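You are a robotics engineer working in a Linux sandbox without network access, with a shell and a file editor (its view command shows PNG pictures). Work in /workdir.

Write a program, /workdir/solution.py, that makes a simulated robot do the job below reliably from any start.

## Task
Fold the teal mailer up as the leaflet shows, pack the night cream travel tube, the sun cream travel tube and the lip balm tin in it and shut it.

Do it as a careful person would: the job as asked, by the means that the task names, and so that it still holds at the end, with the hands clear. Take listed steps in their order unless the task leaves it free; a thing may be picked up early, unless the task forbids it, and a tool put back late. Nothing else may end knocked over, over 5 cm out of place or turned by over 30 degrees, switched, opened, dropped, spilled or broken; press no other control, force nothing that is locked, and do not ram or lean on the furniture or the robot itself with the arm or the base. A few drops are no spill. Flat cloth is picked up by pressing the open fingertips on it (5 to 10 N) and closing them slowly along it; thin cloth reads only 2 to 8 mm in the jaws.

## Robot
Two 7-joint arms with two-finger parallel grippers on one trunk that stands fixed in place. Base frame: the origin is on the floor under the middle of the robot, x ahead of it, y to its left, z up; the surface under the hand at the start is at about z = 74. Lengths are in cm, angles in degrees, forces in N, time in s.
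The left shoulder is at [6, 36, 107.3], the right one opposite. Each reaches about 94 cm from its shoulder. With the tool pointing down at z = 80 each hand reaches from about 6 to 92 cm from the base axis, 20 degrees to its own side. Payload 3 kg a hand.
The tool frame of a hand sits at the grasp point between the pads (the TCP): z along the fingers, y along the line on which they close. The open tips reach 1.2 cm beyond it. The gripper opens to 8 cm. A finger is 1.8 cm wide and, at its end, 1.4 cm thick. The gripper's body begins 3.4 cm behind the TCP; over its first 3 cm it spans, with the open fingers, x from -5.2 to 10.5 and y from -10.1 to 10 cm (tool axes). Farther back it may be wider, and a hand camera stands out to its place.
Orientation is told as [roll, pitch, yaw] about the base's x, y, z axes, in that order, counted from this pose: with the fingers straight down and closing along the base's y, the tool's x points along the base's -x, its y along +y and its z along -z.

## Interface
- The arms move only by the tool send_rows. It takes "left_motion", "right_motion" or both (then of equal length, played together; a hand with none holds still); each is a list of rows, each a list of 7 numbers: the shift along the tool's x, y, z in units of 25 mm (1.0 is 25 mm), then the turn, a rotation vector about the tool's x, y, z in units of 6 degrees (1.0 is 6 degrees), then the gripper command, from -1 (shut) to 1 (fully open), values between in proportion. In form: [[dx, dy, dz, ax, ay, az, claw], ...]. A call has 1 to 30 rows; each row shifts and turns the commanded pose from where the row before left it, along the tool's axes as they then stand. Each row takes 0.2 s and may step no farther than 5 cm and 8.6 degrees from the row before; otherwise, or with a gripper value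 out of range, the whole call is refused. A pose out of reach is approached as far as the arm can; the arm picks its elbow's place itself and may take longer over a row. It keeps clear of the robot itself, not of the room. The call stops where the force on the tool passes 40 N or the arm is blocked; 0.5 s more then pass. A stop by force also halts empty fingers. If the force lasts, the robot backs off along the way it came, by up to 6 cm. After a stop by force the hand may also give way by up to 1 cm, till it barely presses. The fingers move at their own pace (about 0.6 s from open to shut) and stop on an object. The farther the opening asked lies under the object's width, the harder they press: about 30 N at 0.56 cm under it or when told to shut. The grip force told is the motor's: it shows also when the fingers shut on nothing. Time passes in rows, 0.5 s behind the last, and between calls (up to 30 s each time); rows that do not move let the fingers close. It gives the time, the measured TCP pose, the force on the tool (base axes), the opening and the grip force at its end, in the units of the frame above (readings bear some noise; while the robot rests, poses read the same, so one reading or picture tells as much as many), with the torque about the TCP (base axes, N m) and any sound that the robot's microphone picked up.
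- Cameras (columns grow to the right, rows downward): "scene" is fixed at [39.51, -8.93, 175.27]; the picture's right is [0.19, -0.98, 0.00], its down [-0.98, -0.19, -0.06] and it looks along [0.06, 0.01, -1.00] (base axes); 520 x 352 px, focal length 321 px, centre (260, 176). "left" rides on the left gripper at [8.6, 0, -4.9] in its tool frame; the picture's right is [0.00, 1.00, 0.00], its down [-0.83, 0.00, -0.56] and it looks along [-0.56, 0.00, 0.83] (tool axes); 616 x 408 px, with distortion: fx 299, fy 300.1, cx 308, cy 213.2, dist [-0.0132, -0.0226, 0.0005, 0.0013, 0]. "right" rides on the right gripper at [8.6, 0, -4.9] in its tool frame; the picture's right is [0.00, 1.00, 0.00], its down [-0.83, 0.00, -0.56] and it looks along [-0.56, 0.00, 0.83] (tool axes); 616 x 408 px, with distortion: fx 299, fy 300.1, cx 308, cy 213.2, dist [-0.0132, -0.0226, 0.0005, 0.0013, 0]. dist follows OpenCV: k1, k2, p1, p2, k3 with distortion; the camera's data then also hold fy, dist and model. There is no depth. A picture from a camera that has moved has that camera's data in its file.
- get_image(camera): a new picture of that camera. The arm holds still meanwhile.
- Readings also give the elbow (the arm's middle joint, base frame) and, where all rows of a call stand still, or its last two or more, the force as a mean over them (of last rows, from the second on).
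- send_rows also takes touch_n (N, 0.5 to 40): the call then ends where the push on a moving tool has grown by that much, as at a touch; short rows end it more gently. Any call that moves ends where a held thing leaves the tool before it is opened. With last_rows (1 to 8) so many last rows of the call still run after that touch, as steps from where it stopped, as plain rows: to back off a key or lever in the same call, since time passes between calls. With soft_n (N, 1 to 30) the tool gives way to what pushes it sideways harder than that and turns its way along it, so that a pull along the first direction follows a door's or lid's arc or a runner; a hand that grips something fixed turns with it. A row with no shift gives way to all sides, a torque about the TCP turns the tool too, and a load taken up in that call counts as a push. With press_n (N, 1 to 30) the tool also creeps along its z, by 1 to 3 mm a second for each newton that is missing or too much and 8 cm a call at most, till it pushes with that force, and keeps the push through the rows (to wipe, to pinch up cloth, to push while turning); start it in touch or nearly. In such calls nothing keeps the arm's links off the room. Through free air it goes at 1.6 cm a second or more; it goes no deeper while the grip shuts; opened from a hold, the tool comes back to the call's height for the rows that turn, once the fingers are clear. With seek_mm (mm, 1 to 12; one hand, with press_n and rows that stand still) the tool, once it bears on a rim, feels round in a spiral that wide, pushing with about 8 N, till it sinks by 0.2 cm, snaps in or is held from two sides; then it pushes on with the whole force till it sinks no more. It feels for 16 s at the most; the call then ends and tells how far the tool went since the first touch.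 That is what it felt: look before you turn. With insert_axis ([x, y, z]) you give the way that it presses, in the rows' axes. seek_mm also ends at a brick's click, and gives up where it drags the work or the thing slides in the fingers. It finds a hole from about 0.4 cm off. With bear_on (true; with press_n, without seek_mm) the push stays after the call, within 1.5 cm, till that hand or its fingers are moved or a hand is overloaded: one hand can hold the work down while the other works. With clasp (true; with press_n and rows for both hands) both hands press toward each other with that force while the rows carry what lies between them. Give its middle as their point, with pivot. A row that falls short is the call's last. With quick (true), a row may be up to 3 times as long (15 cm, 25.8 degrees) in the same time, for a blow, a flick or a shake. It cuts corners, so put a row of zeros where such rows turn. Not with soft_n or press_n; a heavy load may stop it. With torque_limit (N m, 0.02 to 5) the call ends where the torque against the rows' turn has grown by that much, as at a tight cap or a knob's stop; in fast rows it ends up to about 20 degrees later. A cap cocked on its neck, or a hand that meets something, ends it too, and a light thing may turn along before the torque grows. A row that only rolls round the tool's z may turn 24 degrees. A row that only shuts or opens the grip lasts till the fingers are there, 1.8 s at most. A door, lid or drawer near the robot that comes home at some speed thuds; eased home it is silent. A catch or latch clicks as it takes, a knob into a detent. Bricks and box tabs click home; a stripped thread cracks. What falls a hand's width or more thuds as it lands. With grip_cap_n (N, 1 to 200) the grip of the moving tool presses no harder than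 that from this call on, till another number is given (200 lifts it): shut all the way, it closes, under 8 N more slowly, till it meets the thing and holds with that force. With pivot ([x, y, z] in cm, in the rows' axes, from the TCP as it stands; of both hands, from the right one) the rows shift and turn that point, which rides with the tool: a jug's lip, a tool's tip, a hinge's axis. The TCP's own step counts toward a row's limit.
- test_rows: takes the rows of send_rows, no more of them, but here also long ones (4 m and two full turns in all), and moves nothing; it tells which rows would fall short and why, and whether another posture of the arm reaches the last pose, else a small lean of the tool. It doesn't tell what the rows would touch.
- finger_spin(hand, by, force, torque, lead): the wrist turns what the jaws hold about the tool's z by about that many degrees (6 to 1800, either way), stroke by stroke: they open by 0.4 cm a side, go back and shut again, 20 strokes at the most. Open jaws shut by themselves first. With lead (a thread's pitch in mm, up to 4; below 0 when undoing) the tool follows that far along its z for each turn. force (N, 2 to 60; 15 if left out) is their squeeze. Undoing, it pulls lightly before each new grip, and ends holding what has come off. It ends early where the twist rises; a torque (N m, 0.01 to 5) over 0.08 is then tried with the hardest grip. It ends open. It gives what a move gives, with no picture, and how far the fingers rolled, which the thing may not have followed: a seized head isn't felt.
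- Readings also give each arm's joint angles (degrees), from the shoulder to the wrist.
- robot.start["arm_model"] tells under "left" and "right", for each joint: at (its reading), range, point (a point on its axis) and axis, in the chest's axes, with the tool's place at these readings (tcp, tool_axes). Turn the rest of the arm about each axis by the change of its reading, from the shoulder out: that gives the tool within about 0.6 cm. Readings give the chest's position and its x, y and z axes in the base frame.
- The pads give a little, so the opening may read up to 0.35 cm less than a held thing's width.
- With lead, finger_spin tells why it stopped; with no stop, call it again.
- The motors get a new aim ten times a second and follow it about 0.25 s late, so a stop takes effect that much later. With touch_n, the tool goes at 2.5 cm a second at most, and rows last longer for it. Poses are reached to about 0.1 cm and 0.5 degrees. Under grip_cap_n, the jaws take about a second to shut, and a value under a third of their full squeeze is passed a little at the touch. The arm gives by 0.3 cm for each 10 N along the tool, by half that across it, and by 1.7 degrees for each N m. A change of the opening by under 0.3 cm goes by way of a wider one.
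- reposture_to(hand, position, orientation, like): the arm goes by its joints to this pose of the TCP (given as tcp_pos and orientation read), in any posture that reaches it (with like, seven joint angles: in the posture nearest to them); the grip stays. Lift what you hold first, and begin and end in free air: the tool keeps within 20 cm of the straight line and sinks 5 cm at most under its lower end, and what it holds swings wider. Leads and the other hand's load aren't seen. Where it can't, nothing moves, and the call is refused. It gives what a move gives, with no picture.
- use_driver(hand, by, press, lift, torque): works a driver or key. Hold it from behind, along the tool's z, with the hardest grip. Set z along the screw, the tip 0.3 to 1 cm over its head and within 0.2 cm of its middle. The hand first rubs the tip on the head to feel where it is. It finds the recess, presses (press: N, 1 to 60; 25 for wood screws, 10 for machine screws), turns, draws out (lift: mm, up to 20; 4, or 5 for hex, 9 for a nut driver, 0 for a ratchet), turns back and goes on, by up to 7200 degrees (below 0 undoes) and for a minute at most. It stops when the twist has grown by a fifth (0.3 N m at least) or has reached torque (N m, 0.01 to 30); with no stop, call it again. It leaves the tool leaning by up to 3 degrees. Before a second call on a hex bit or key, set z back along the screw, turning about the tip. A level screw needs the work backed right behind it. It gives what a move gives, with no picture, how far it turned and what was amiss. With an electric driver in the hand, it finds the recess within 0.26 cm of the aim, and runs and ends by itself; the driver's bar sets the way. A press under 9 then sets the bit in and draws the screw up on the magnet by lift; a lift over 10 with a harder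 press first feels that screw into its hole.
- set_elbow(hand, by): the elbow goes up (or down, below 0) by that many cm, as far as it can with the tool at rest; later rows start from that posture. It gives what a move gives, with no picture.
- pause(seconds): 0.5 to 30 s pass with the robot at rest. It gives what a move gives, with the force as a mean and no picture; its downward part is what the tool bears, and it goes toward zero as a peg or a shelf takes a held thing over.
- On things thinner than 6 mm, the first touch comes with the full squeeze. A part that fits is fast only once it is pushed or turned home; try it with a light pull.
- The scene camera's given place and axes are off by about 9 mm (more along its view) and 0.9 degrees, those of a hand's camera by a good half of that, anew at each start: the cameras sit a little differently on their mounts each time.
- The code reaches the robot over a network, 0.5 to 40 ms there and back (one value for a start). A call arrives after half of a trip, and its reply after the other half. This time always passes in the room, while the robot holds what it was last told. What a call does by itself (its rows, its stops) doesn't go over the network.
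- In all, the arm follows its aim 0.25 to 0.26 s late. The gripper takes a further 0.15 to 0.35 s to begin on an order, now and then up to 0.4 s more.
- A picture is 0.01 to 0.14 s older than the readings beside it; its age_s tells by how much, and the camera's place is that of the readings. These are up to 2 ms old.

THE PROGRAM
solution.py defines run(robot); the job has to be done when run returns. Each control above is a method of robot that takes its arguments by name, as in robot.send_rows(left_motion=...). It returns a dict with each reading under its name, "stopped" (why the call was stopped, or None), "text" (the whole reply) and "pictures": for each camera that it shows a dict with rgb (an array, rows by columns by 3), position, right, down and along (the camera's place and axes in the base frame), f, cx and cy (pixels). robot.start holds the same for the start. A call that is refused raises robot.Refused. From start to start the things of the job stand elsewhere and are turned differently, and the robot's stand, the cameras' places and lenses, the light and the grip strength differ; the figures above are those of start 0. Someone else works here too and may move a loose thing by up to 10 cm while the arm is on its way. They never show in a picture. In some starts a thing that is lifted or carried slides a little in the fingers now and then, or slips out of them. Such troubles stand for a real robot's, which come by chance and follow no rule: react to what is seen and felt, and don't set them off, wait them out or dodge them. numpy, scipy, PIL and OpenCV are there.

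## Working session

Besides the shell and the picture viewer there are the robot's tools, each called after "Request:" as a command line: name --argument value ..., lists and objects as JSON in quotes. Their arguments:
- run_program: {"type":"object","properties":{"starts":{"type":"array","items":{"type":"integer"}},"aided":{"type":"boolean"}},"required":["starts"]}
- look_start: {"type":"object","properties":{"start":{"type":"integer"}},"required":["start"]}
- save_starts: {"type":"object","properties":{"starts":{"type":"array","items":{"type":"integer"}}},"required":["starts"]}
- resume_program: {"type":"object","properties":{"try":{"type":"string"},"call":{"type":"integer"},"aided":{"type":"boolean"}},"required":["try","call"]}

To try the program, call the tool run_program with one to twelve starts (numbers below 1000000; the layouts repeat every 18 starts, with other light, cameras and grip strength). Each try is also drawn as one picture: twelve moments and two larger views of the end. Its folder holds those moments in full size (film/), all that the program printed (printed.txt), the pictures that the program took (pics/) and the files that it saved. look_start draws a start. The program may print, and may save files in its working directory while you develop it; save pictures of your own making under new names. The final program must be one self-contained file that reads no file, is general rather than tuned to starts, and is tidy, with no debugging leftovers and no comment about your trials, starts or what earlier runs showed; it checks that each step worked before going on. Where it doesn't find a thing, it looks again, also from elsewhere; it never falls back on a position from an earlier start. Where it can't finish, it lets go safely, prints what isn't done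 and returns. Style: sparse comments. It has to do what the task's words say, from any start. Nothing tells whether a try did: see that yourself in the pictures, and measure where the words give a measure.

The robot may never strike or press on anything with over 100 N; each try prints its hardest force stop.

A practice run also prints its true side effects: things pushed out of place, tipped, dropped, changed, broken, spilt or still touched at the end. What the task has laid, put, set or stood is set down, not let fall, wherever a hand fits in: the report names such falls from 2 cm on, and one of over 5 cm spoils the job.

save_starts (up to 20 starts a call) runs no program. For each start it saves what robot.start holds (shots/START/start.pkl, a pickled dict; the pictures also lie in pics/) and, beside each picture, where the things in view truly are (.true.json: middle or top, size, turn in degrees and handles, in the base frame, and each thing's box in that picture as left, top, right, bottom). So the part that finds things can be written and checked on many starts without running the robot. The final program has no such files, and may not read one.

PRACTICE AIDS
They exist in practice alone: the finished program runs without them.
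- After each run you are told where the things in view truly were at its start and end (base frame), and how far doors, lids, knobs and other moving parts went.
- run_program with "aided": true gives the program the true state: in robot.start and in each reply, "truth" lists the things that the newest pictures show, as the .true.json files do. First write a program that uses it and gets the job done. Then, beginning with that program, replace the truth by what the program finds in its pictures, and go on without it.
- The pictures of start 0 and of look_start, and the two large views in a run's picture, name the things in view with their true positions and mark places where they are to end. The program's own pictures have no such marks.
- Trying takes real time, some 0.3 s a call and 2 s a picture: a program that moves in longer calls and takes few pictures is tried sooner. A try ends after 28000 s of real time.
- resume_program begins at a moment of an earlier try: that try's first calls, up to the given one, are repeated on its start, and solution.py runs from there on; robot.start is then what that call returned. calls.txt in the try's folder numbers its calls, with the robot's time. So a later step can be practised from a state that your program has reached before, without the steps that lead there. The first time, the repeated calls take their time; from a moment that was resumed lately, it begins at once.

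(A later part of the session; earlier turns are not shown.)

```bash
cd /workdir && dev/L 052 3 'lifted|braced|raised|touch|rolled' 300 | sed 's/l:\[.*M\[/M[/' ; dev/L 044 1 'lifted|braced|raised|touch|rolled|under' 300 | sed 's/l:\[.*M\[/M[/'; dev/L 043 1 . 300 | sed 's/l:\[.*r:\[/r:[/'; ls runs/052_start3/film; cat runs/052_start3/calls.txt | sed -n 190,202p
```

```text
## 052_start3 305 640.2 s get_image
[174] lifted M[54.8, 0.2, 74.2],-89.0,0 F=89 lfe=76 rfe=89 lbe=67 rbe=84 ro=81 rt=10 ri=6
[189] touch M[54.7, 0.3, 74.1],-90.0,0 F=90 B=58 lfe=76 rfe=83 lbe=66 ro=30
[194] braced M[54.6, 0.3, 74.1],-90.0,0 F=90 B=87 lfe=73 rfe=76 lbe=66 rbe=65
[199] raised M[54.6, 0.3, 74.1],-90.0,0 lfe=74 rfe=76 lbe=67 rbe=65 ro=12 rt=4
[200] rolled M[54.6, 0.3, 74.1],-90.0,0 F=90 lfe=74 rfe=81 lbe=67 rbe=65 ro=13 rt=4
[221] lifted M[55.1, 0.5, 74.2],-89.0,0 F=89 lfe=74 rfe=89 lbe=66 rbe=86 ro=83 rt=9 ri=6
[236] touch M[55.0, 0.7, 74.1],-89.0,0 F=90 B=59 lfe=74 rfe=83 lbe=66 ro=31
[241] braced M[54.9, 0.7, 74.1],-89.0,0 F=90 B=90 lfe=72 rfe=76 lbe=69 rbe=64
[246] raised M[54.9, 0.7, 74.2],-89.0,0 lfe=72 rfe=76 lbe=70 rbe=64 ro=6 rt=4
[247] rolled M[54.9, 0.7, 74.1],-89.0,0 F=90 lfe=72 rfe=80 lbe=70 rbe=65 ro=7 rt=4
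[268] lifted M[55.4, 0.9, 74.2],-89.0,0 F=89 lfe=72 rfe=89 lbe=67 rbe=86 ro=83 rt=8 ri=5
[282] touch M[55.3, 0.9, 74.1],-89.0,0 F=89 B=58 lfe=72 rfe=83 lbe=66 ro=32
[287] braced M[55.3, 0.9, 74.1],-89.0,0 F=89 B=89 lfe=70 rfe=76 lbe=66 rbe=65
[292] raised M[55.3, 0.9, 74.1],-89.0,0 lfe=71 rfe=76 lbe=67 rbe=65 ro=7 rt=4
## 044_start1 245 440.8 s get_image
[206] raised M[54.0, 0.1, 74.2],-92.0,0 F=88 B=84 lfe=89 lbe=88 lo=82 li=6 ro=90 rt=86 ri=93
## 043_start1 194 340.4 s get_image
[180] low r:[7.7 -1.6 1.7] f[-1.1 0.8 0.1] w4.0 M[53.6, 0.0, 74.1],-91.0,0 F=89 B=88 lfe=78 rfe=90 lbe=74 ro=90 rt=99 ri=44
[181] shift r:[8.2 -1.5 1.4] f[-2.3 0.4 -0.7] w4.0 M[53.6, 0.0, 74.1],-91.0,0 F=89 B=88 lfe=78 rfe=90 lbe=74 ro=90 rt=99 ri=51
[183] close r:[9.1 -1.4 1.7] f[2.6 -1.9 5.2] w0.9 M[53.7, -0.1, 74.1],-91.0,0 F=88 B=88 lfe=77 rfe=90 lbe=72 ro=90 rt=72 ri=108
[185] open r:[9.1 -1.4 1.8] f[0.8 0. 1.2] w2.2 M[53.7, -0.1, 74.2],-91.0,0 F=88 lfe=77 rfe=90 lbe=72 rbe=90 ro=90 rt=76 ri=102
 (186) heard: click, click
[186] pressed r:[9. -1.4 1.2] f[0.2 -5. 10.3] w2.2 M[53.7, -0.1, 74.1],-91.0,0 F=88 lfe=77 rfe=90 lbe=72 rbe=90 ro=90 rt=84 ri=95
[187] close r:[9.1 -1.4 1.2] f[2.9 -3.1 9.8] w0.9 M[53.7, -0.1, 74.1],-91.0,0 F=88 lfe=76 rfe=90 lbe=72 rbe=90 ro=90 rt=86 ri=94
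[189] off r:[9.2 -1.4 8.8] f[0.1 0. -0.2] w4.0 M[53.7, -0.1, 74.2],-91.0,0 lfe=76 rfe=90 lbe=72 rbe=90 ro=90 rt=86 ri=93
[192] off r:[9.1 -1.4 8.8] f[-0.2 -0. -0.1] w4.0 M[53.7, -0.1, 74.1],-91.0,0 F=88 rfe=90 lbe=71 rbe=90 ro=90 rt=86 ri=93
[194] look M[53.7, -0.1, 74.1],-91.0,0 lfe=75 rfe=90 lbe=71 rbe=90 ro=90 rt=86 ri=93
00_0s.png
01_40s.png
02_64s.png
03_90s.png
04_113s.png
05_148s.png
06_209s.png
07_277s.png
08_348s.png
09_433s.png
10_535s.png
11_640s.png
190 411.3 s send_rows
191 413.0 s send_rows
192 414.8 s send_rows
193 416.5 s send_rows
194 418.7 s send_rows
195 419.4 s send_rows
196 421.0 s send_rows
197 422.3 s send_rows
198 426.7 s send_rows
199 429.2 s send_rows
200 432.6 s send_rows
201 433.7 s send_rows
202 435.1 s send_rows
```

```bash
cd /workdir && for r in 038 039 040 041 042; do dev/L $r 1 'M\[' 330 | sed 's/ [lr]:\[[^M]*M\[/ M[/' | cut -c1-170 | head -24; done; grep -n "def lift_side" -A22 dev/src_ctx5/*.py | head -60
```

```text
## 038_start1 158 292.5 s get_image
[129] held M[54.1, 0.3, 74.2],-90.0,0 F=90 B=57 lfe=75 rfe=76 lbe=78 rbe=73
[131] pitched M[54.3, 0.1, 76.1],-90.0,19 F=90 B=57 lfe=75 rfe=76 lbe=78 rbe=73
[132] under M[54.3, 0.0, 76.1],-90.0,20 F=90 B=57 lfe=75 rfe=76 lbe=78
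[134] under M[54.3, 0.1, 76.1],-90.0,20 F=90 B=57 lfe=75 rfe=76 lbe=78
[136] down M[54.0, 0.1, 74.2],-89.0,0 F=90 B=58 lfe=75 rfe=76 lbe=78 ro=9 rt=5 ri=4
[137] raise M[54.2, 0.2, 74.2],-89.0,0 F=89 B=58 lfe=75 rfe=77 lbe=78 rbe=73 ro=20 rt=13 ri=11
[138] raise M[54.3, 0.2, 74.1],-89.0,0 F=89 B=58 lfe=75 rfe=86 lbe=78 rbe=73 ro=51 rt=8 ri=7
[139] raise M[54.2, 0.2, 74.1],-89.0,0 F=89 lfe=75 rfe=89 lbe=78 rbe=85 ro=82 rt=7 ri=6
[140] roll M[54.2, 0.2, 74.2],-89.0,0 F=89 lfe=75 rfe=90 lbe=78 rbe=90 ro=90 rt=6 ri=5
[141] roll M[54.1, 0.2, 74.1],-89.0,0 F=89 lfe=75 rfe=90 lbe=78 rbe=92 ro=90 rt=15 ri=13
[142] roll M[54.1, 0.2, 74.1],-89.0,0 F=89 lfe=75 rfe=90 lbe=78 rbe=93 ro=90 rt=27 ri=14
[143] roll M[54.1, 0.2, 74.2],-89.0,0 F=89 lfe=75 rfe=90 lbe=78 rbe=96 ro=90 rt=42 ri=13
[144] roll M[54.1, 0.2, 74.1],-89.0,0 F=89 B=58 lfe=75 rfe=90 lbe=78 rbe=98 ro=90 rt=48 ri=25
[145] roll M[54.1, 0.2, 74.1],-89.0,0 F=89 B=58 lfe=75 rfe=109 lbe=78 rbe=96 ro=91 rt=29 ri=67
[146] roll M[54.1, 0.2, 74.1],-89.0,0 F=89 B=59 lfe=75 rfe=128 lbe=78 rbe=95 ro=92 rt=17 ri=87
[147] roll M[54.1, 0.2, 74.1],-90.0,0 F=90 B=60 lfe=75 rfe=89 lbe=78 rbe=89 ro=87 rt=28 ri=82
[150] close M[54.2, 0.2, 74.1],-90.0,0 F=90 B=61 lfe=75 rfe=90 lbe=78 rbe=90 ro=90 rt=20 ri=101
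[152] close M[54.2, 0.2, 74.1],-90.0,0 F=90 B=62 lfe=75 rfe=90 lbe=78 rbe=90 ro=90 rt=15 ri=109
[154] close M[54.2, 0.1, 74.1],-90.0,0 F=90 B=62 lfe=75 rfe=90 lbe=78 rbe=90 ro=90 rt=14 ri=110
[156] close M[54.2, 0.1, 74.1],-90.0,0 F=90 B=63 lfe=75 rfe=90 lbe=78 rbe=90 ro=90 rt=14 ri=110
## 039_start1 157 285.9 s get_image
[127] over M[54.0, 0.0, 74.1],-91.0,0 F=70 B=57 lfe=76 rfe=76 lbe=78 rbe=73
[128] palm M[54.1, 0.0, 74.1],-91.0,0 F=70 B=57 lfe=76 rfe=76 lbe=78 rbe=73
[129] shut M[54.3, 0.1, 74.2],-90.0,0 F=77 B=57 lfe=76 rfe=76 lbe=78 rbe=73
[130] pulled M[54.2, 0.0, 74.5],-90.0,3 F=81 B=92 L=2 lfe=76 lbe=78 rbe=73 rw=4
[131] trap M[54.1, 0.0, 74.4],-90.0,2 F=92 B=92 L=2 lfe=76 rfe=76 lbe=78 rbe=73 rw=4
[132] free M[54.2, 0.0, 74.2],-90.0,0 F=90 B=66 lfe=76 rfe=76 lbe=78 rbe=73
[133] pitched M[54.5, 0.2, 75.9],-90.0,18 F=92 B=62 lfe=76 lbe=76 rbe=73
[135] under M[54.4, 0.3, 75.9],-90.0,18 F=92 B=62 lfe=76 rfe=76 lbe=76
[137] down M[54.1, 0.2, 74.2],-90.0,0 F=90 B=61 lfe=76 rfe=77 lbe=76
[138] raise M[54.1, 0.1, 74.2],-90.0,0 F=90 lfe=76 rfe=77 lbe=76 rbe=73
[139] raise M[54.1, 0.1, 74.2],-90.0,0 F=90 lfe=76 rfe=77 lbe=76 rbe=73
[140] raise M[54.1, 0.1, 74.2],-90.0,0 F=90 lfe=76 rfe=77 lbe=76 rbe=73
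[141] roll M[54.1, 0.1, 74.2],-90.0,0 F=90 lfe=76 rfe=77 lbe=76 rbe=73
[142] roll M[54.1, 0.1, 74.2],-90.0,0 F=90 lfe=76 rfe=77 lbe=76 rbe=73
[143] roll M[54.1, 0.1, 74.2],-90.0,0 F=90 lfe=76 rfe=77 lbe=76 rbe=73
[144] roll M[54.1, 0.1, 74.2],-90.0,0 F=90 lfe=76 rfe=77 lbe=76 rbe=73
[145] roll M[54.1, 0.1, 74.2],-90.0,0 F=90 lfe=76 rfe=77 lbe=76 rbe=73
[146] roll M[54.1, 0.1, 74.2],-90.0,0 F=90 lfe=76 rfe=77 lbe=76 rbe=73
[147] roll M[54.1, 0.1, 74.2],-90.0,0 F=90 B=61 lfe=76 rfe=81 lbe=76 rbe=73
[148] roll M[54.1, 0.1, 74.2],-90.0,0 F=90 B=61 lfe=76 rfe=80 lbe=76 rbe=73
[150] close M[54.1, 0.1, 74.2],-90.0,0 F=90 B=61 lfe=76 rfe=81 lbe=76 rbe=73
[152] close M[54.1, 0.1, 74.2],-90.0,0 F=90 lfe=76 rfe=81 lbe=76 rbe=73
[154] close M[54.1, 0.1, 74.2],-90.0,0 F=90 lfe=76 rfe=82 lbe=76 rbe=73
## 040_start1 128 267.9 s get_image
[84] hold M[54.3, -0.3, 74.1],-90.0,0 F=90 B=60
[86] ear M[54.3, -0.3, 74.2],-90.0,0 F=90 B=61 lbe=69
[92] look M[54.2, -0.3, 74.1],-90.0,0 lbe=68
[94] over M[54.2, -0.3, 74.1],-90.0,0 F=70 B=60 lbe=68
[95] palm M[54.4, -0.4, 74.2],-90.0,0 F=68 B=60 lbe=68
[96] shut M[54.5, -0.3, 74.2],-90.0,0 F=76 B=60 lbe=68
[98] ear M[54.4, -0.3, 74.2],-90.0,0 F=77 lbe=68 rbe=68
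[100] ear M[54.4, -0.4, 74.2],-90.0,0 F=77 rfe=77 lbe=68 rbe=68
[101] pulled M[54.3, -0.4, 74.6],-90.0,4 F=82 L=3 lbe=68 rbe=68 rw=4
[102] trap M[54.3, -0.4, 74.3],-90.0,2 F=92 L=4 lbe=68 rbe=68 rw=6
[103] free M[54.3, -0.4, 74.2],-90.0,0 F=90 B=77 lbe=68 rbe=68
[104] pitched M[54.8, -0.5, 76.2],-90.0,21 F=90 B=77 lbe=68 rbe=68 lo=3
[106] under M[54.8, -0.3, 76.2],-90.0,21 F=90 B=77 rfe=77 lbe=68 lo=3
[108] down M[54.4, -0.4, 74.2],-89.0,0 F=90 rfe=77 lbe=68 rbe=68 ro=9 rt=6 ri=5
[109] raise M[54.5, -0.4, 74.2],-89.0,1 F=89 rfe=78 lbe=68 rbe=68 ro=20 rt=13 ri=11
[110] raise M[54.6, -0.3, 74.2],-89.0,1 F=90 rfe=86 lbe=68 rbe=69 ro=52 rt=8 ri=7
[111] raise M[54.5, -0.4, 74.2],-89.0,0 F=90 rfe=89 lbe=68 rbe=86 ro=84 rt=7 ri=6
[112] roll M[54.5, -0.4, 74.2],-89.0,0 F=90 rfe=90 lbe=68 rbe=91 ro=90 rt=9 ri=8
[113] roll M[54.5, -0.4, 74.2],-89.0,0 F=90 rfe=90 lbe=68 rbe=92 ro=90 rt=17 ri=13
[114] roll M[54.5, -0.4, 74.2],-89.0,0 F=90 rfe=90 lbe=68 rbe=94 ro=90 rt=31 ri=13
[115] roll M[54.4, -0.4, 74.2],-89.0,0 F=90 rfe=90 lbe=68 rbe=97 ro=90 rt=45 ri=13
[116] roll M[54.4, -0.4, 74.1],-89.0,0 F=90 rfe=90 lbe=68 rbe=99 ro=90 rt=56 ri=18
[117] roll M[54.4, -0.4, 74.1],-89.0,0 F=90 rfe=95 lbe=68 rbe=97 ro=91 rt=43 ri=55
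## 041_start1 171 309.8 s send_rows
[148] look M[53.8, 0.0, 74.1],-90.0,0 lfe=75 rfe=77 lbe=78 rbe=73 ro=39
[152] hold M[53.8, 0.1, 74.1],-90.0,0 F=90 B=57 lfe=75 rfe=84 lbe=78 rbe=73 ro=35
[154] near M[53.9, 0.1, 74.1],-90.0,0 F=90 B=57 lfe=75 rfe=84 lbe=78 ro=35
[155] push M[53.9, 0.1, 74.1],-90.0,0 F=90 B=65 lfe=75 rfe=84 lbe=78 ro=35
[156] push M[53.9, 0.1, 74.2],-90.0,0 F=90 B=75 lfe=75 rfe=84 lbe=78 ro=35
[157] push M[53.9, 0.1, 74.2],-90.0,0 F=90 B=86 lfe=75 rfe=84 lbe=78 rbe=79
[158] braced M[53.9, 0.1, 74.1],-90.0,0 F=90 B=86 lfe=76 rfe=84 lbe=78 rbe=77
[162] let go M[53.1, -0.2, 74.2],-93.0,0 F=92 B=82 lfe=73 rfe=88 lbe=78
[164] raise M[53.3, 0.5, 74.1],-91.0,0 B=81 lfe=82 rfe=88 lbe=78 rbe=83 ro=60
[165] roll M[53.3, 0.5, 74.1],-91.0,0 B=81 lfe=82 rfe=88 lbe=78 rbe=83 ro=61
[166] roll M[53.3, 0.4, 74.1],-91.0,0 B=81 lfe=82 rfe=89 lbe=78 rbe=84 ro=64
[167] roll M[53.2, 0.4, 74.1],-91.0,0 B=81 lfe=82 rfe=89 lbe=78 rbe=84 ro=67
[168] roll M[53.2, 0.4, 74.1],-91.0,0 B=81 lfe=82 rfe=89 lbe=78 rbe=85 ro=69
[169] roll M[53.2, 0.4, 74.1],-91.0,0 F=92 B=81 lfe=82 rfe=89 lbe=78 rbe=84 ro=68
[170] roll M[53.2, 0.4, 74.1],-91.0,0 F=92 B=81 lfe=82 rfe=89 lbe=78 rbe=90 ro=71
## 042_start1 187 329.8 s get_image
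[155] near M[53.9, 0.1, 74.1],-90.0,0 F=90 B=57 lfe=75 rfe=84 lbe=78 rbe=73 ro=35
[156] touch M[53.9, 0.1, 74.1],-90.0,0 F=90 B=56 lfe=75 rfe=84 lbe=78 rbe=73 ro=35
[158] drag 5.49 M[53.9, 0.1, 74.1],-90.0,0 F=90 B=65 lfe=75 rfe=84 lbe=78 rbe=73 ro=35
[159] drag 5.58 M[53.9, 0.1, 74.1],-90.0,0 F=90 B=74 lfe=75 rfe=84 lbe=78 rbe=73 ro=35
[160] drag 5.52 M[53.9, 0.1, 74.1],-90.0,0 F=90 B=82 lfe=75 rfe=84 lbe=77 rbe=73 ro=34
[161] drag 5.42 M[53.9, 0.1, 74.1],-90.0,0 F=90 B=88 lfe=75 rfe=83 lbe=76 rbe=79 ro=27
[162] braced M[53.9, 0.1, 74.1],-90.0,0 F=90 B=88 lfe=75 rfe=83 lbe=76 rbe=79 ro=27
[166] let go M[53.6, 0.0, 74.1],-91.0,0 F=89 B=88 lfe=77 rfe=82 lbe=73 ro=26
[168] raise M[53.6, 0.0, 74.2],-91.0,0 F=89 B=88 lfe=77 rfe=82 lbe=74 rbe=79 ro=28
[169] raise M[53.6, 0.0, 74.2],-91.0,0 F=89 B=88 lfe=77 rfe=87 lbe=74 rbe=86 ro=58
[170] raise M[53.6, 0.0, 74.3],-91.0,1 F=89 B=88 lfe=77 rfe=89 lbe=73 rbe=89 ro=86
[171] roll M[53.6, 0.0, 74.2],-91.0,0 F=89 B=88 lfe=77 rfe=90 lbe=74 rbe=90 ro=90
[172] roll M[53.6, 0.0, 74.2],-91.0,1 F=89 B=88 lfe=77 rfe=90 lbe=74 rbe=90 ro=90
[173] roll M[53.6, 0.0, 74.2],-91.0,0 F=89 B=88 lfe=78 rfe=90 lbe=74 rbe=90 ro=90
[174] roll M[53.6, 0.0, 74.1],-91.0,0 F=89 B=88 lfe=78 rfe=90 lbe=74 rbe=90 ro=90
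[175] roll M[53.6, 0.0, 74.1],-91.0,0 F=89 B=88 lfe=78 rfe=90 lbe=74 rbe=90 ro=90
[176] roll M[53.6, 0.0, 74.1],-91.0,0 F=89 B=88 lfe=78 rfe=90 lbe=74 rbe=90 ro=90
[177] roll M[53.6, 0.0, 74.1],-91.0,0 F=89 B=88 lfe=78 rfe=90 lbe=74 rbe=90 ro=90
[178] roll M[53.6, 0.0, 74.1],-91.0,0 F=89 B=88 lfe=78 rfe=90 lbe=74 rbe=90 ro=90
[180] close M[53.6, 0.0, 74.1],-91.0,0 F=89 B=88 lfe=78 rfe=90 lbe=74 rbe=90 ro=90
[182] close M[53.6, 0.0, 74.2],-91.0,0 F=89 B=88 lfe=78 rfe=90 lbe=74 rbe=90 ro=90
[184] close M[53.6, 0.0, 74.1],-91.0,0 F=89 B=88 lfe=77 rfe=90 lbe=74 rbe=90 ro=89
[186] close M[53.6, 0.0, 74.1],-91.0,0 F=89 B=88 lfe=77 rfe=90 lbe=74 rbe=90 ro=90
dev/src_ctx5/70_sides.py:31:def lift_side(H, h, box, s):
dev/src_ctx5/70_sides.py-32-    """The holder tips the box back so that a finger gets under the side."""
dev/src_ctx5/70_sides.py-33-    holder = OTHER[h]
dev/src_ctx5/70_sides.py-34-    H.away({holder: .35 * Z})
dev/src_ctx5/70_sides.py-35-    flat = H.aim[holder]
dev/src_ctx5/70_sides.py-36-    H.go(holder, *[swung(box, flat, 5.65, -a) for a in (7, 14, 21)])
dev/src_ctx5/70_sides.py-37-    H.go(h, *[across(box, s, x, -3.1, z, tilt, 0, 1.4) for x, z, tilt in ((23, 9, 25), (23, 1.6, 25), (20.6, 1.6, 25), (20.2, 2, 28))])
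dev/src_ctx5/70_sides.py-38-    H.go(holder, *[swung(box, flat, 5.65, -a) for a in (14, 7, 0)])
dev/src_ctx5/70_sides.py-39-    H.press(holder, 10, 5)
dev/src_ctx5/70_sides.py-40-    H.go(h, *raise_way(box, s, (16, 24, 32, 45, 60, 75, 90)), step=1.5)
dev/src_ctx5/70_sides.py-41-
dev/src_ctx5/70_sides.py-42-
dev/src_ctx5/70_sides.py-43-def roll_side(H, h, box, s):
dev/src_ctx5/70_sides.py-44-    H.go(h, *roll_way(box, s), step=1)
dev/src_ctx5/70_sides.py-45-    H.go(h, across(box, s, 9, -1.5, 1.7, 0, 0, 0), step=.5)
dev/src_ctx5/70_sides.py-46-    H.stay(h, 4, 0)
dev/src_ctx5/70_sides.py-47-    st(H, 'pinched', box)  #DBG
dev/src_ctx5/70_sides.py-48-    H.stay(h, 3, 2)
dev/src_ctx5/70_sides.py-49-    H.press(h, 12)
dev/src_ctx5/70_sides.py-50-    st(H, 'seated', box)  #DBG
dev/src_ctx5/70_sides.py-51-    H.stay(h, 2, 4)
dev/src_ctx5/70_sides.py-52-    H.away({h: 9 * Z})
```

```bash
cd /workdir && Q=1 dev/L 052 0 . 220; Q=1 dev/L 052 5 . 220 | head -90
```

```text
## 052_start0 25 41.1 s send_rows
 (17) stopped in row 7 (left hand): FORCE at 40 N
GIVE UP stopped in row 7 (left hand): FORCE at 40 N
## 052_start5 247 539.9 s get_image
survey z 74.01 vision 74.03 edge 45.375 0.0 0.9769633507853404
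[18] survey [70.3 3.3] 89.5 fit0.98 mis0.000 err[-0.1 0.1] 0.5
== clearing the night cream tube away t=33
[20] night at [55.7 27.9] 171 like0.90 err[0.5 -0.] -0
[24] night gripped w2.92 fz-0.4 inhand[-0.2 0. 1.1] tilt98
[25] night parked w2.92 fz-0.6 inhand[-0.2 -0. 1.1] tilt97
[28] night at [56.6 36.8] -179 like0.90 err[0.4 0.] 1
[31] look [70.3 3.3] 89.6 fit1.00 mis0.002 err[-0.1 0.1] 0.6
== clearing the sun cream tube away t=54
[33] sun c at [65. -25.] 176 like0.87 err[0.5 -0.] 0
[37] sun c gripped w2.92 fz-0.1 inhand[-0.4 -0.1 1.] tilt98
[38] sun c parked w2.92 fz-0.3 inhand[-0.4 -0. 1.] tilt98
[41] sun c at [58.4 -37.] 179 like0.88 err[0.4 0.] 0
[44] look [70.3 3.3] 89.5 fit1.00 mis0.002 err[-0.1 0.1] 0.5
== clearing the lip balm tin away t=74
[46] lip b at [58.9 -17.8] 0 like0.97 err[-0.3 -0.]
[50] lip b gripped w4.29 fz-0.1 inhand[0.2 -0. 0.9] tilt0
[51] lip b parked w4.29 fz-0.3 inhand[0.2 -0. 0.9] tilt0
[54] lip b at [56.4 -46.1] 0 like0.97 err[-0.2 0.]
[57] look [70.3 3.3] 89.5 fit0.99 mis0.003 err[-0.1 0.1] 0.5
== the front wall t=95
== pushing the blank to the table edge t=95
 push to [67.52 -1.44 74.01] 29.500075576207678 {'left': (18.3, 5.17, 87, 87), 'right': (-18.3, -5.17, 267, 267)}
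 (61) stopped in row 2 (left hand): FORCE at 40 N
!! trouble stopped in row 2 (left hand): FORCE at 40 N (the readings are from after the stop); the commanded pose is now the mea
[61] trouble l:[18.3 6.2 0.] f[0.5 -0.2 0.1] w0.2 r:[-18.4 -6.1 0.1] f[0.1 0.2 -0.6] w0.0 M[70.3, 3.2, 74.2],89.0,0 
[72] look [70.2 3.3] 89.0 fit1.00 mis0.003 err[-0.1 0.1] 0.0
== pushing the blank to the table edge t=122
 push to [67.33 -1.45 74.01] 29.01981448865115 {'left': (18.3, 5.17, 87, 87), 'right': (-18.3, -5.17, 267, 267)}
 (78) stopped in row 5 (left hand): FORCE at 40 N
!! trouble stopped in row 5 (left hand): FORCE at 40 N (the readings are from after the stop); the commanded pose is now the mea
[78] trouble l:[18. 2. -0.] f[0.6 0.4 -0.1] w0.0 r:[-20.3 -1.7 0.1] f[-0.3 -0.1 0.5] w0.0 M[69.9, 2.2, 74.2],75.0,0 
[89] look [69.8 2.2] 75.5 fit1.00 mis0.003 err[-0.1 0.] 0.5
== pushing the blank to the table edge t=153
 push to [65.94 -1.68 74.01] 15.493907305124196 {'left': (4.5, 27, 90, 90), 'right': (-18.3, -5.17, 267, 267)}
[105] look [68.2 -1.1] 15.4 fit0.99 mis0.021 err[-0.1 0.] 0.4
== pushing the blank to the table edge t=185
 push to [63.99 -0.57 74.01] -29.60128675669992 {'left': (4.5, 27, 90, 90), 'right': (-7, -11.1, 270, 270)}
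[119] look [63.3 -3.1] -6.8 fit0.88 mis0.003 err[0.1 0.1] 0.2
== pushing the blank to the table edge t=212
 push to [58.9 0.19 74.01] -66.7953748585316 {'left': (-7.7, 24.4, 180, 180), 'right': (14.2, -8.4, 0, 0)}
 (125) stopped in row 6 (left hand): FORCE at 40 N
!! trouble stopped in row 6 (left hand): FORCE at 40 N (the readings are from after the stop); the commanded pose is now the mea
[125] trouble l:[-3.2 25.9 0.] f[-0.3 -0.4 0.3] w1.4 r:[11. -11.8 0.1] f[0.5 -0.4 -0.1] w0.0 M[61.7, -2.9, 74.2],-23.0,0 
[136] look [61.6 -2.8] -22.9 fit0.99 mis0.002 err[-0.1 0.1] 0.1
== pushing the blank to the table edge t=241
 push to [58.3 1.56 74.01] -82.86615608384537 {'left': (-12.75, 17.8, 180, 180), 'right': (14.2, -8.4, 0, 0)}
[152] look [57.2 1.7] -83.1 fit0.99 mis0.003 err[-0.1 0.] -0.1
== pushing the blank to the table edge t=271
 push to [53.98 0. 74.01] -90.0 {'left': (-14.2, -8.4, 180, 180), 'right': (18.3, 5.17, 87, 87)}
[162] look [54.1 -0.1] -91.0 fit1.00 mis0.003 err[-0.1 0.1] 0.0
[165] under l:[0.1 0.8 0.7] f[-1.8 -4.1 17.1] w8.0 r:[-0.2 -11. -2.2] f[0.6 -1.1 -0.2] w4.0 M[54.3, -0.2, 74.1],-91.0,0 
[166] front over l:[0.1 1. 0.7] f[0.2 1.3 15.4] w8.0 r:[-0.2 -3.1 3.] f[0.2 -0.8 4.9] w4.0 M[54.5, -0.2, 74.1],-91.0,0 F=130
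[172] look [54.4 -0.2] -91.0 fit1.00 mis0.003 err[-0.1 0.] 0.0 F=66/66
== the back wall t=316
== moving the mailer t=316
[177] dragged r:[0.1 -5.6 2.9] f[1.4 0.9 4.2] w0.3 M[62.8, 8.0, 74.2],140.0,0 F=89
 (178) right SHORT(row 3: the arm is stretched; short by 0.3 cm and 4.0 degrees)
 (180) right SHORT(row 3: the arm is stretched; short by 0.9 cm and 0.0 degrees)
[183] look [62.6 7.9] 139.9 fit0.98 mis0.003 err[-0.1 0.] -0.1 F=67/66
 (184) stopped in row 14 (left hand): FORCE at 40 N
!! trouble stopped in row 14 (left hand): FORCE at 40 N (the readings are from after the stop); the commanded pose is now the me
[184] trouble l:[14.2 -1.5 0.8] f[1.4 -0.6 1.9] w3.5 r:[-12.5 26.5 28.5] f[0.7 -0.3 0.] w8.0 M[62.7, 7.9, 74.2],140.0,0 F=66
[191] look [62.6 7.9] 140.0 fit0.99 mis0.003 err[-0.1 0.] -0.0 B=-0/-0 F=67/66 L=-0/0
== the back wall t=355
[194] under l:[14. -1.7 0.7] f[2.5 0.7 12.8] w3.5 r:[4.5 26.6 -2.6] f[1.4 0.1 -0.5] w0.0 M[62.7, 7.9, 74.2],140.0,0 F=66
 (195) ARMS gap 1.7 l6 body
 (196) right SHORT(row 7: joint 6 at its end; short by 0.6 cm and 2.0 degrees) | ARMS gap 1.7 l5 l6
[196] back over l:[14. -1.7 0.7] f[1.6 1.9 12.5] w3.5 r:[4.5 -2.2 8.1] f[-0.6 1. 1.9] w0.0 M[62.8, 7.9, 74.2],140.0,0 F=66 B=133 L=6
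 (197) right SHORT(row 1: joint 6 at its end; short by 1.2 cm and 1.0 degrees) | ARMS gap 1.6 blk body
!! trouble a pose was out of reach
[197] trouble l:[14. -1.7 0.7] f[1.7 0.2 12.1] w3.5 r:[4.5 -2.4 7.8] f[0.3 1.7 0.] w0.0 M[62.8, 7.9, 74.2],140.0,0 F=66 B=134 L=6
 (198) ARMS gap 1.6 blk body
 (199) ARMS gap 1.6 blk body
 (205) right SHORT(row 2: joint 5, 6 at its end; short by 1.0 cm and 0.0 degrees)
 (206) right SHORT(row 1: joint 5, 6 at its end; short by 1.8 cm and 3.0 degrees)
[210] look [70.4 13.2] 136.7 fit0.96 mis0.044 err[-0.2 0.1] -0.3 B=77/77 F=66/65 L=1/1
== the left ears t=397
== moving the mailer t=397
 (211) right SHORT(row 17: the arm is stretched; short by 1.4 cm and 3.0 degrees)
!! trouble a pose was out of reach
[211] trouble l:[24.2 -2.6 28.8] f[-0.1 0.1 1.] w5.5 r:[-2. 0.7 13.3] f[0.3 0.3 2.3] w5.0 M[70.8, 13.5, 74.1],136.0,0 F=65 B=120 L=4
 (214) right SHORT(row 5: the arm is stretched; short by 1.1 cm and 0.0 degrees)
 (215) right SHORT(row 2: the arm is stretched; short by 1.7 cm and 0.0 degrees)
[218] look [71.9 15.3] 136.7 fit0.94 mis0.054 err[-0. 0.1] -0.3 B=75/77 F=66/65 L=2/1
== moving the mailer t=414
 (219) right SHORT(row 17: the arm is stretched; short by 2.8 cm and 6.0 degrees)
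!! trouble a pose was out of reach
[219] trouble l:[22.3 6.2 28.8] f[0.3 -0.4 0.2] w8.0 r:[-2.7 3.3 13.6] f[-1.1 0.6 0.5] w5.0 M[69.7, 13.1, 74.2],137.0,0 F=65 B=122 L=4
```

```bash
cd /workdir && grep -E "^  \((19[5-9]|20[0-6])\)" runs/052_start5/log.txt | cut -c1-420; sed -n 193,199p runs/052_start5/calls.txt; grep -E "^  \((9[6-9])\)" runs/052_start3/log.txt | cut -c1-420;  sed -n 96,99p runs/052_start3/calls.txt; cat dev/clear.py
```

```text
  (195) ARMS gap 1.7 l6 body
  (196) right hand out of reach, approached as far as the arm can: row 7 (row 7: joint 6 at its end (1 is at the shoulder); short by 0.6 cm and 2.0 degrees) | ARMS gap 1.7 l5 l6
  (197) right hand out of reach, approached as far as the arm can: row 1 (row 1: joint 6 at its end (1 is at the shoulder); short by 1.2 cm and 1.0 degrees) | ARMS gap 1.6 blk body
  (198) ARMS gap 1.6 blk body
  (199) ARMS gap 1.6 blk body
  (205) right hand out of reach, approached as far as the arm can: row 2 (row 2: joint 5, 6 at its end (1 is at the shoulder); short by 1.0 cm and 0.0 degrees)
  (206) right hand out of reach, approached as far as the arm can: row 1 (row 1: joint 5, 6 at its end (1 is at the shoulder); short by 1.8 cm and 3.0 degrees)
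193 360.8 s send_rows
194 366.1 s send_rows
195 372.7 s send_rows
196 375.6 s send_rows
197 376.5 s send_rows
198 377.2 s send_rows
199 379.2 s send_rows
  (97) ARMS gap 1.6 l6 body
  (98) right hand out of reach, approached as far as the arm can: row 4 (row 4: the arm would meet the other arm; short by 0.6 cm and 2.0 degrees) | ARMS gap -0.5 l6 l5
  (99) ARMS gap -0.5 l6 l5
96 190.7 s send_rows
97 197.3 s send_rows
98 198.6 s send_rows
99 199.4 s send_rows
import glob
for f in sorted(glob.glob('/workdir/src/*.py')): exec(open(f).read())
np.set_printoptions(precision=1, suppress=True, linewidth=200)
def _box(x0,x1,y0,y1,z0,z1,d=.3):
    g=np.stack(np.meshgrid(*[np.linspace(a,b,int(abs(b-a)/d)+2) for a,b in((x0,x1),(y0,y1),(z0,z1))]),-1).reshape(-1,3)
    return g[np.isclose(g,[x0,y0,z0]).any(1)|np.isclose(g,[x1,y1,z1]).any(1)]
def hand_parts(w):
    P={'body':_box(-3.2,3.2,-10.2,10.2,-10,-3.4),'blk':_box(-5.2,-3.2,-1.75,1.75,-9,-4.3),'cam':_box(7,10.5,-2,2,-8,-3.9),'wrist':_box(-4.5,4.5,-4.5,4.5,-20,-10,.6)}
    for s in(1,-1):
        f=_box(-.9,.9,0,1,-3.4,1.23,.15); f[:,1]=s*(w/2+f[:,1]*np.interp(f[:,2],[-3.4,-.8,1.23],[2.6,1.5,1.4])); P['f%+d'%s]=f
    return P
def clear(pose,angles,limit=1.2):
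    p,R,w=pose; out=[]; pl=folded(angles)
    for hn,pts in hand_parts(w).items():
        W=pts@R.T+p
        if W[:,2].min()<limit: out.append((W[:,2].min(),hn,'table'))
        for n,(Rr,t) in pl.items():
            q=(W-t)@Rr; poly=np.array(PANELS[n][3],np.float32); m=(abs(q[:,2]-.15)<limit+.15)&(q[:,:2]>poly.min(0)-limit).all(1)&(q[:,:2]<poly.max(0)+limit).all(1)
            if not m.any(): continue
            q=q[m]; d=np.array([cv2.pointPolygonTest(poly,(float(a),float(b)),True) for a,b in q[:,:2]])
            e=np.hypot(np.maximum(-d,0),np.maximum(abs(q[:,2]-.15)-.15,0)); ins=(d>0)&(e<.08)
            v=-d[ins].max() if ins.any() else e.min()
            if v<limit: out.append((v,hn,n))
    return ' '.join(f"{h}/{n if isinstance(n,str) else n[0]+'%+d'%n[1]}:{v:.1f}" for v,h,n in sorted(out,key=lambda o:o[0]))
BOX=Frame([0,0,0],0)
```

```bash
cd /workdir && ls runs/052_start5/pics/*.png | head -40 | xargs -n1 basename | tr '\n' ' '; grep -n get_image runs/052_start5/calls.txt | head -30 | cut -d: -f2 | cut -d' ' -f1 | tr '\n' ' '
```

```text
000_left.png 000_right.png 000_scene.png 002_left.png 003_right.png 006_left.png 007_right.png 009_left.png 010_right.png 013_left.png 014_right.png 016_left.png 017_right.png 024_left.png 029_left.png 034_left.png 036_left.png 037_right.png 040_right.png 045_right.png 050_right.png 052_left.png 053_right.png 056_right.png 061_right.png 066_right.png 069_left.png 070_right.png 088_left.png 089_right.png 109_left.png 110_right.png 128_left.png 129_right.png 144_left.png 145_right.png 163_left.png 164_right.png 181_left.png 182_right.png 2 3 5 6 8 9 11 12 14 15 20 24 28 30 31 33 37 41 43 44 46 50 54 56 57 71 72 88 89 104 
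```

```bash
cd /workdir && dev/m r=052_start5 'f=pics/0[2-6][0-9]*.png' 0,1,5,6,10,11 1300
```

```text
(no output)
```

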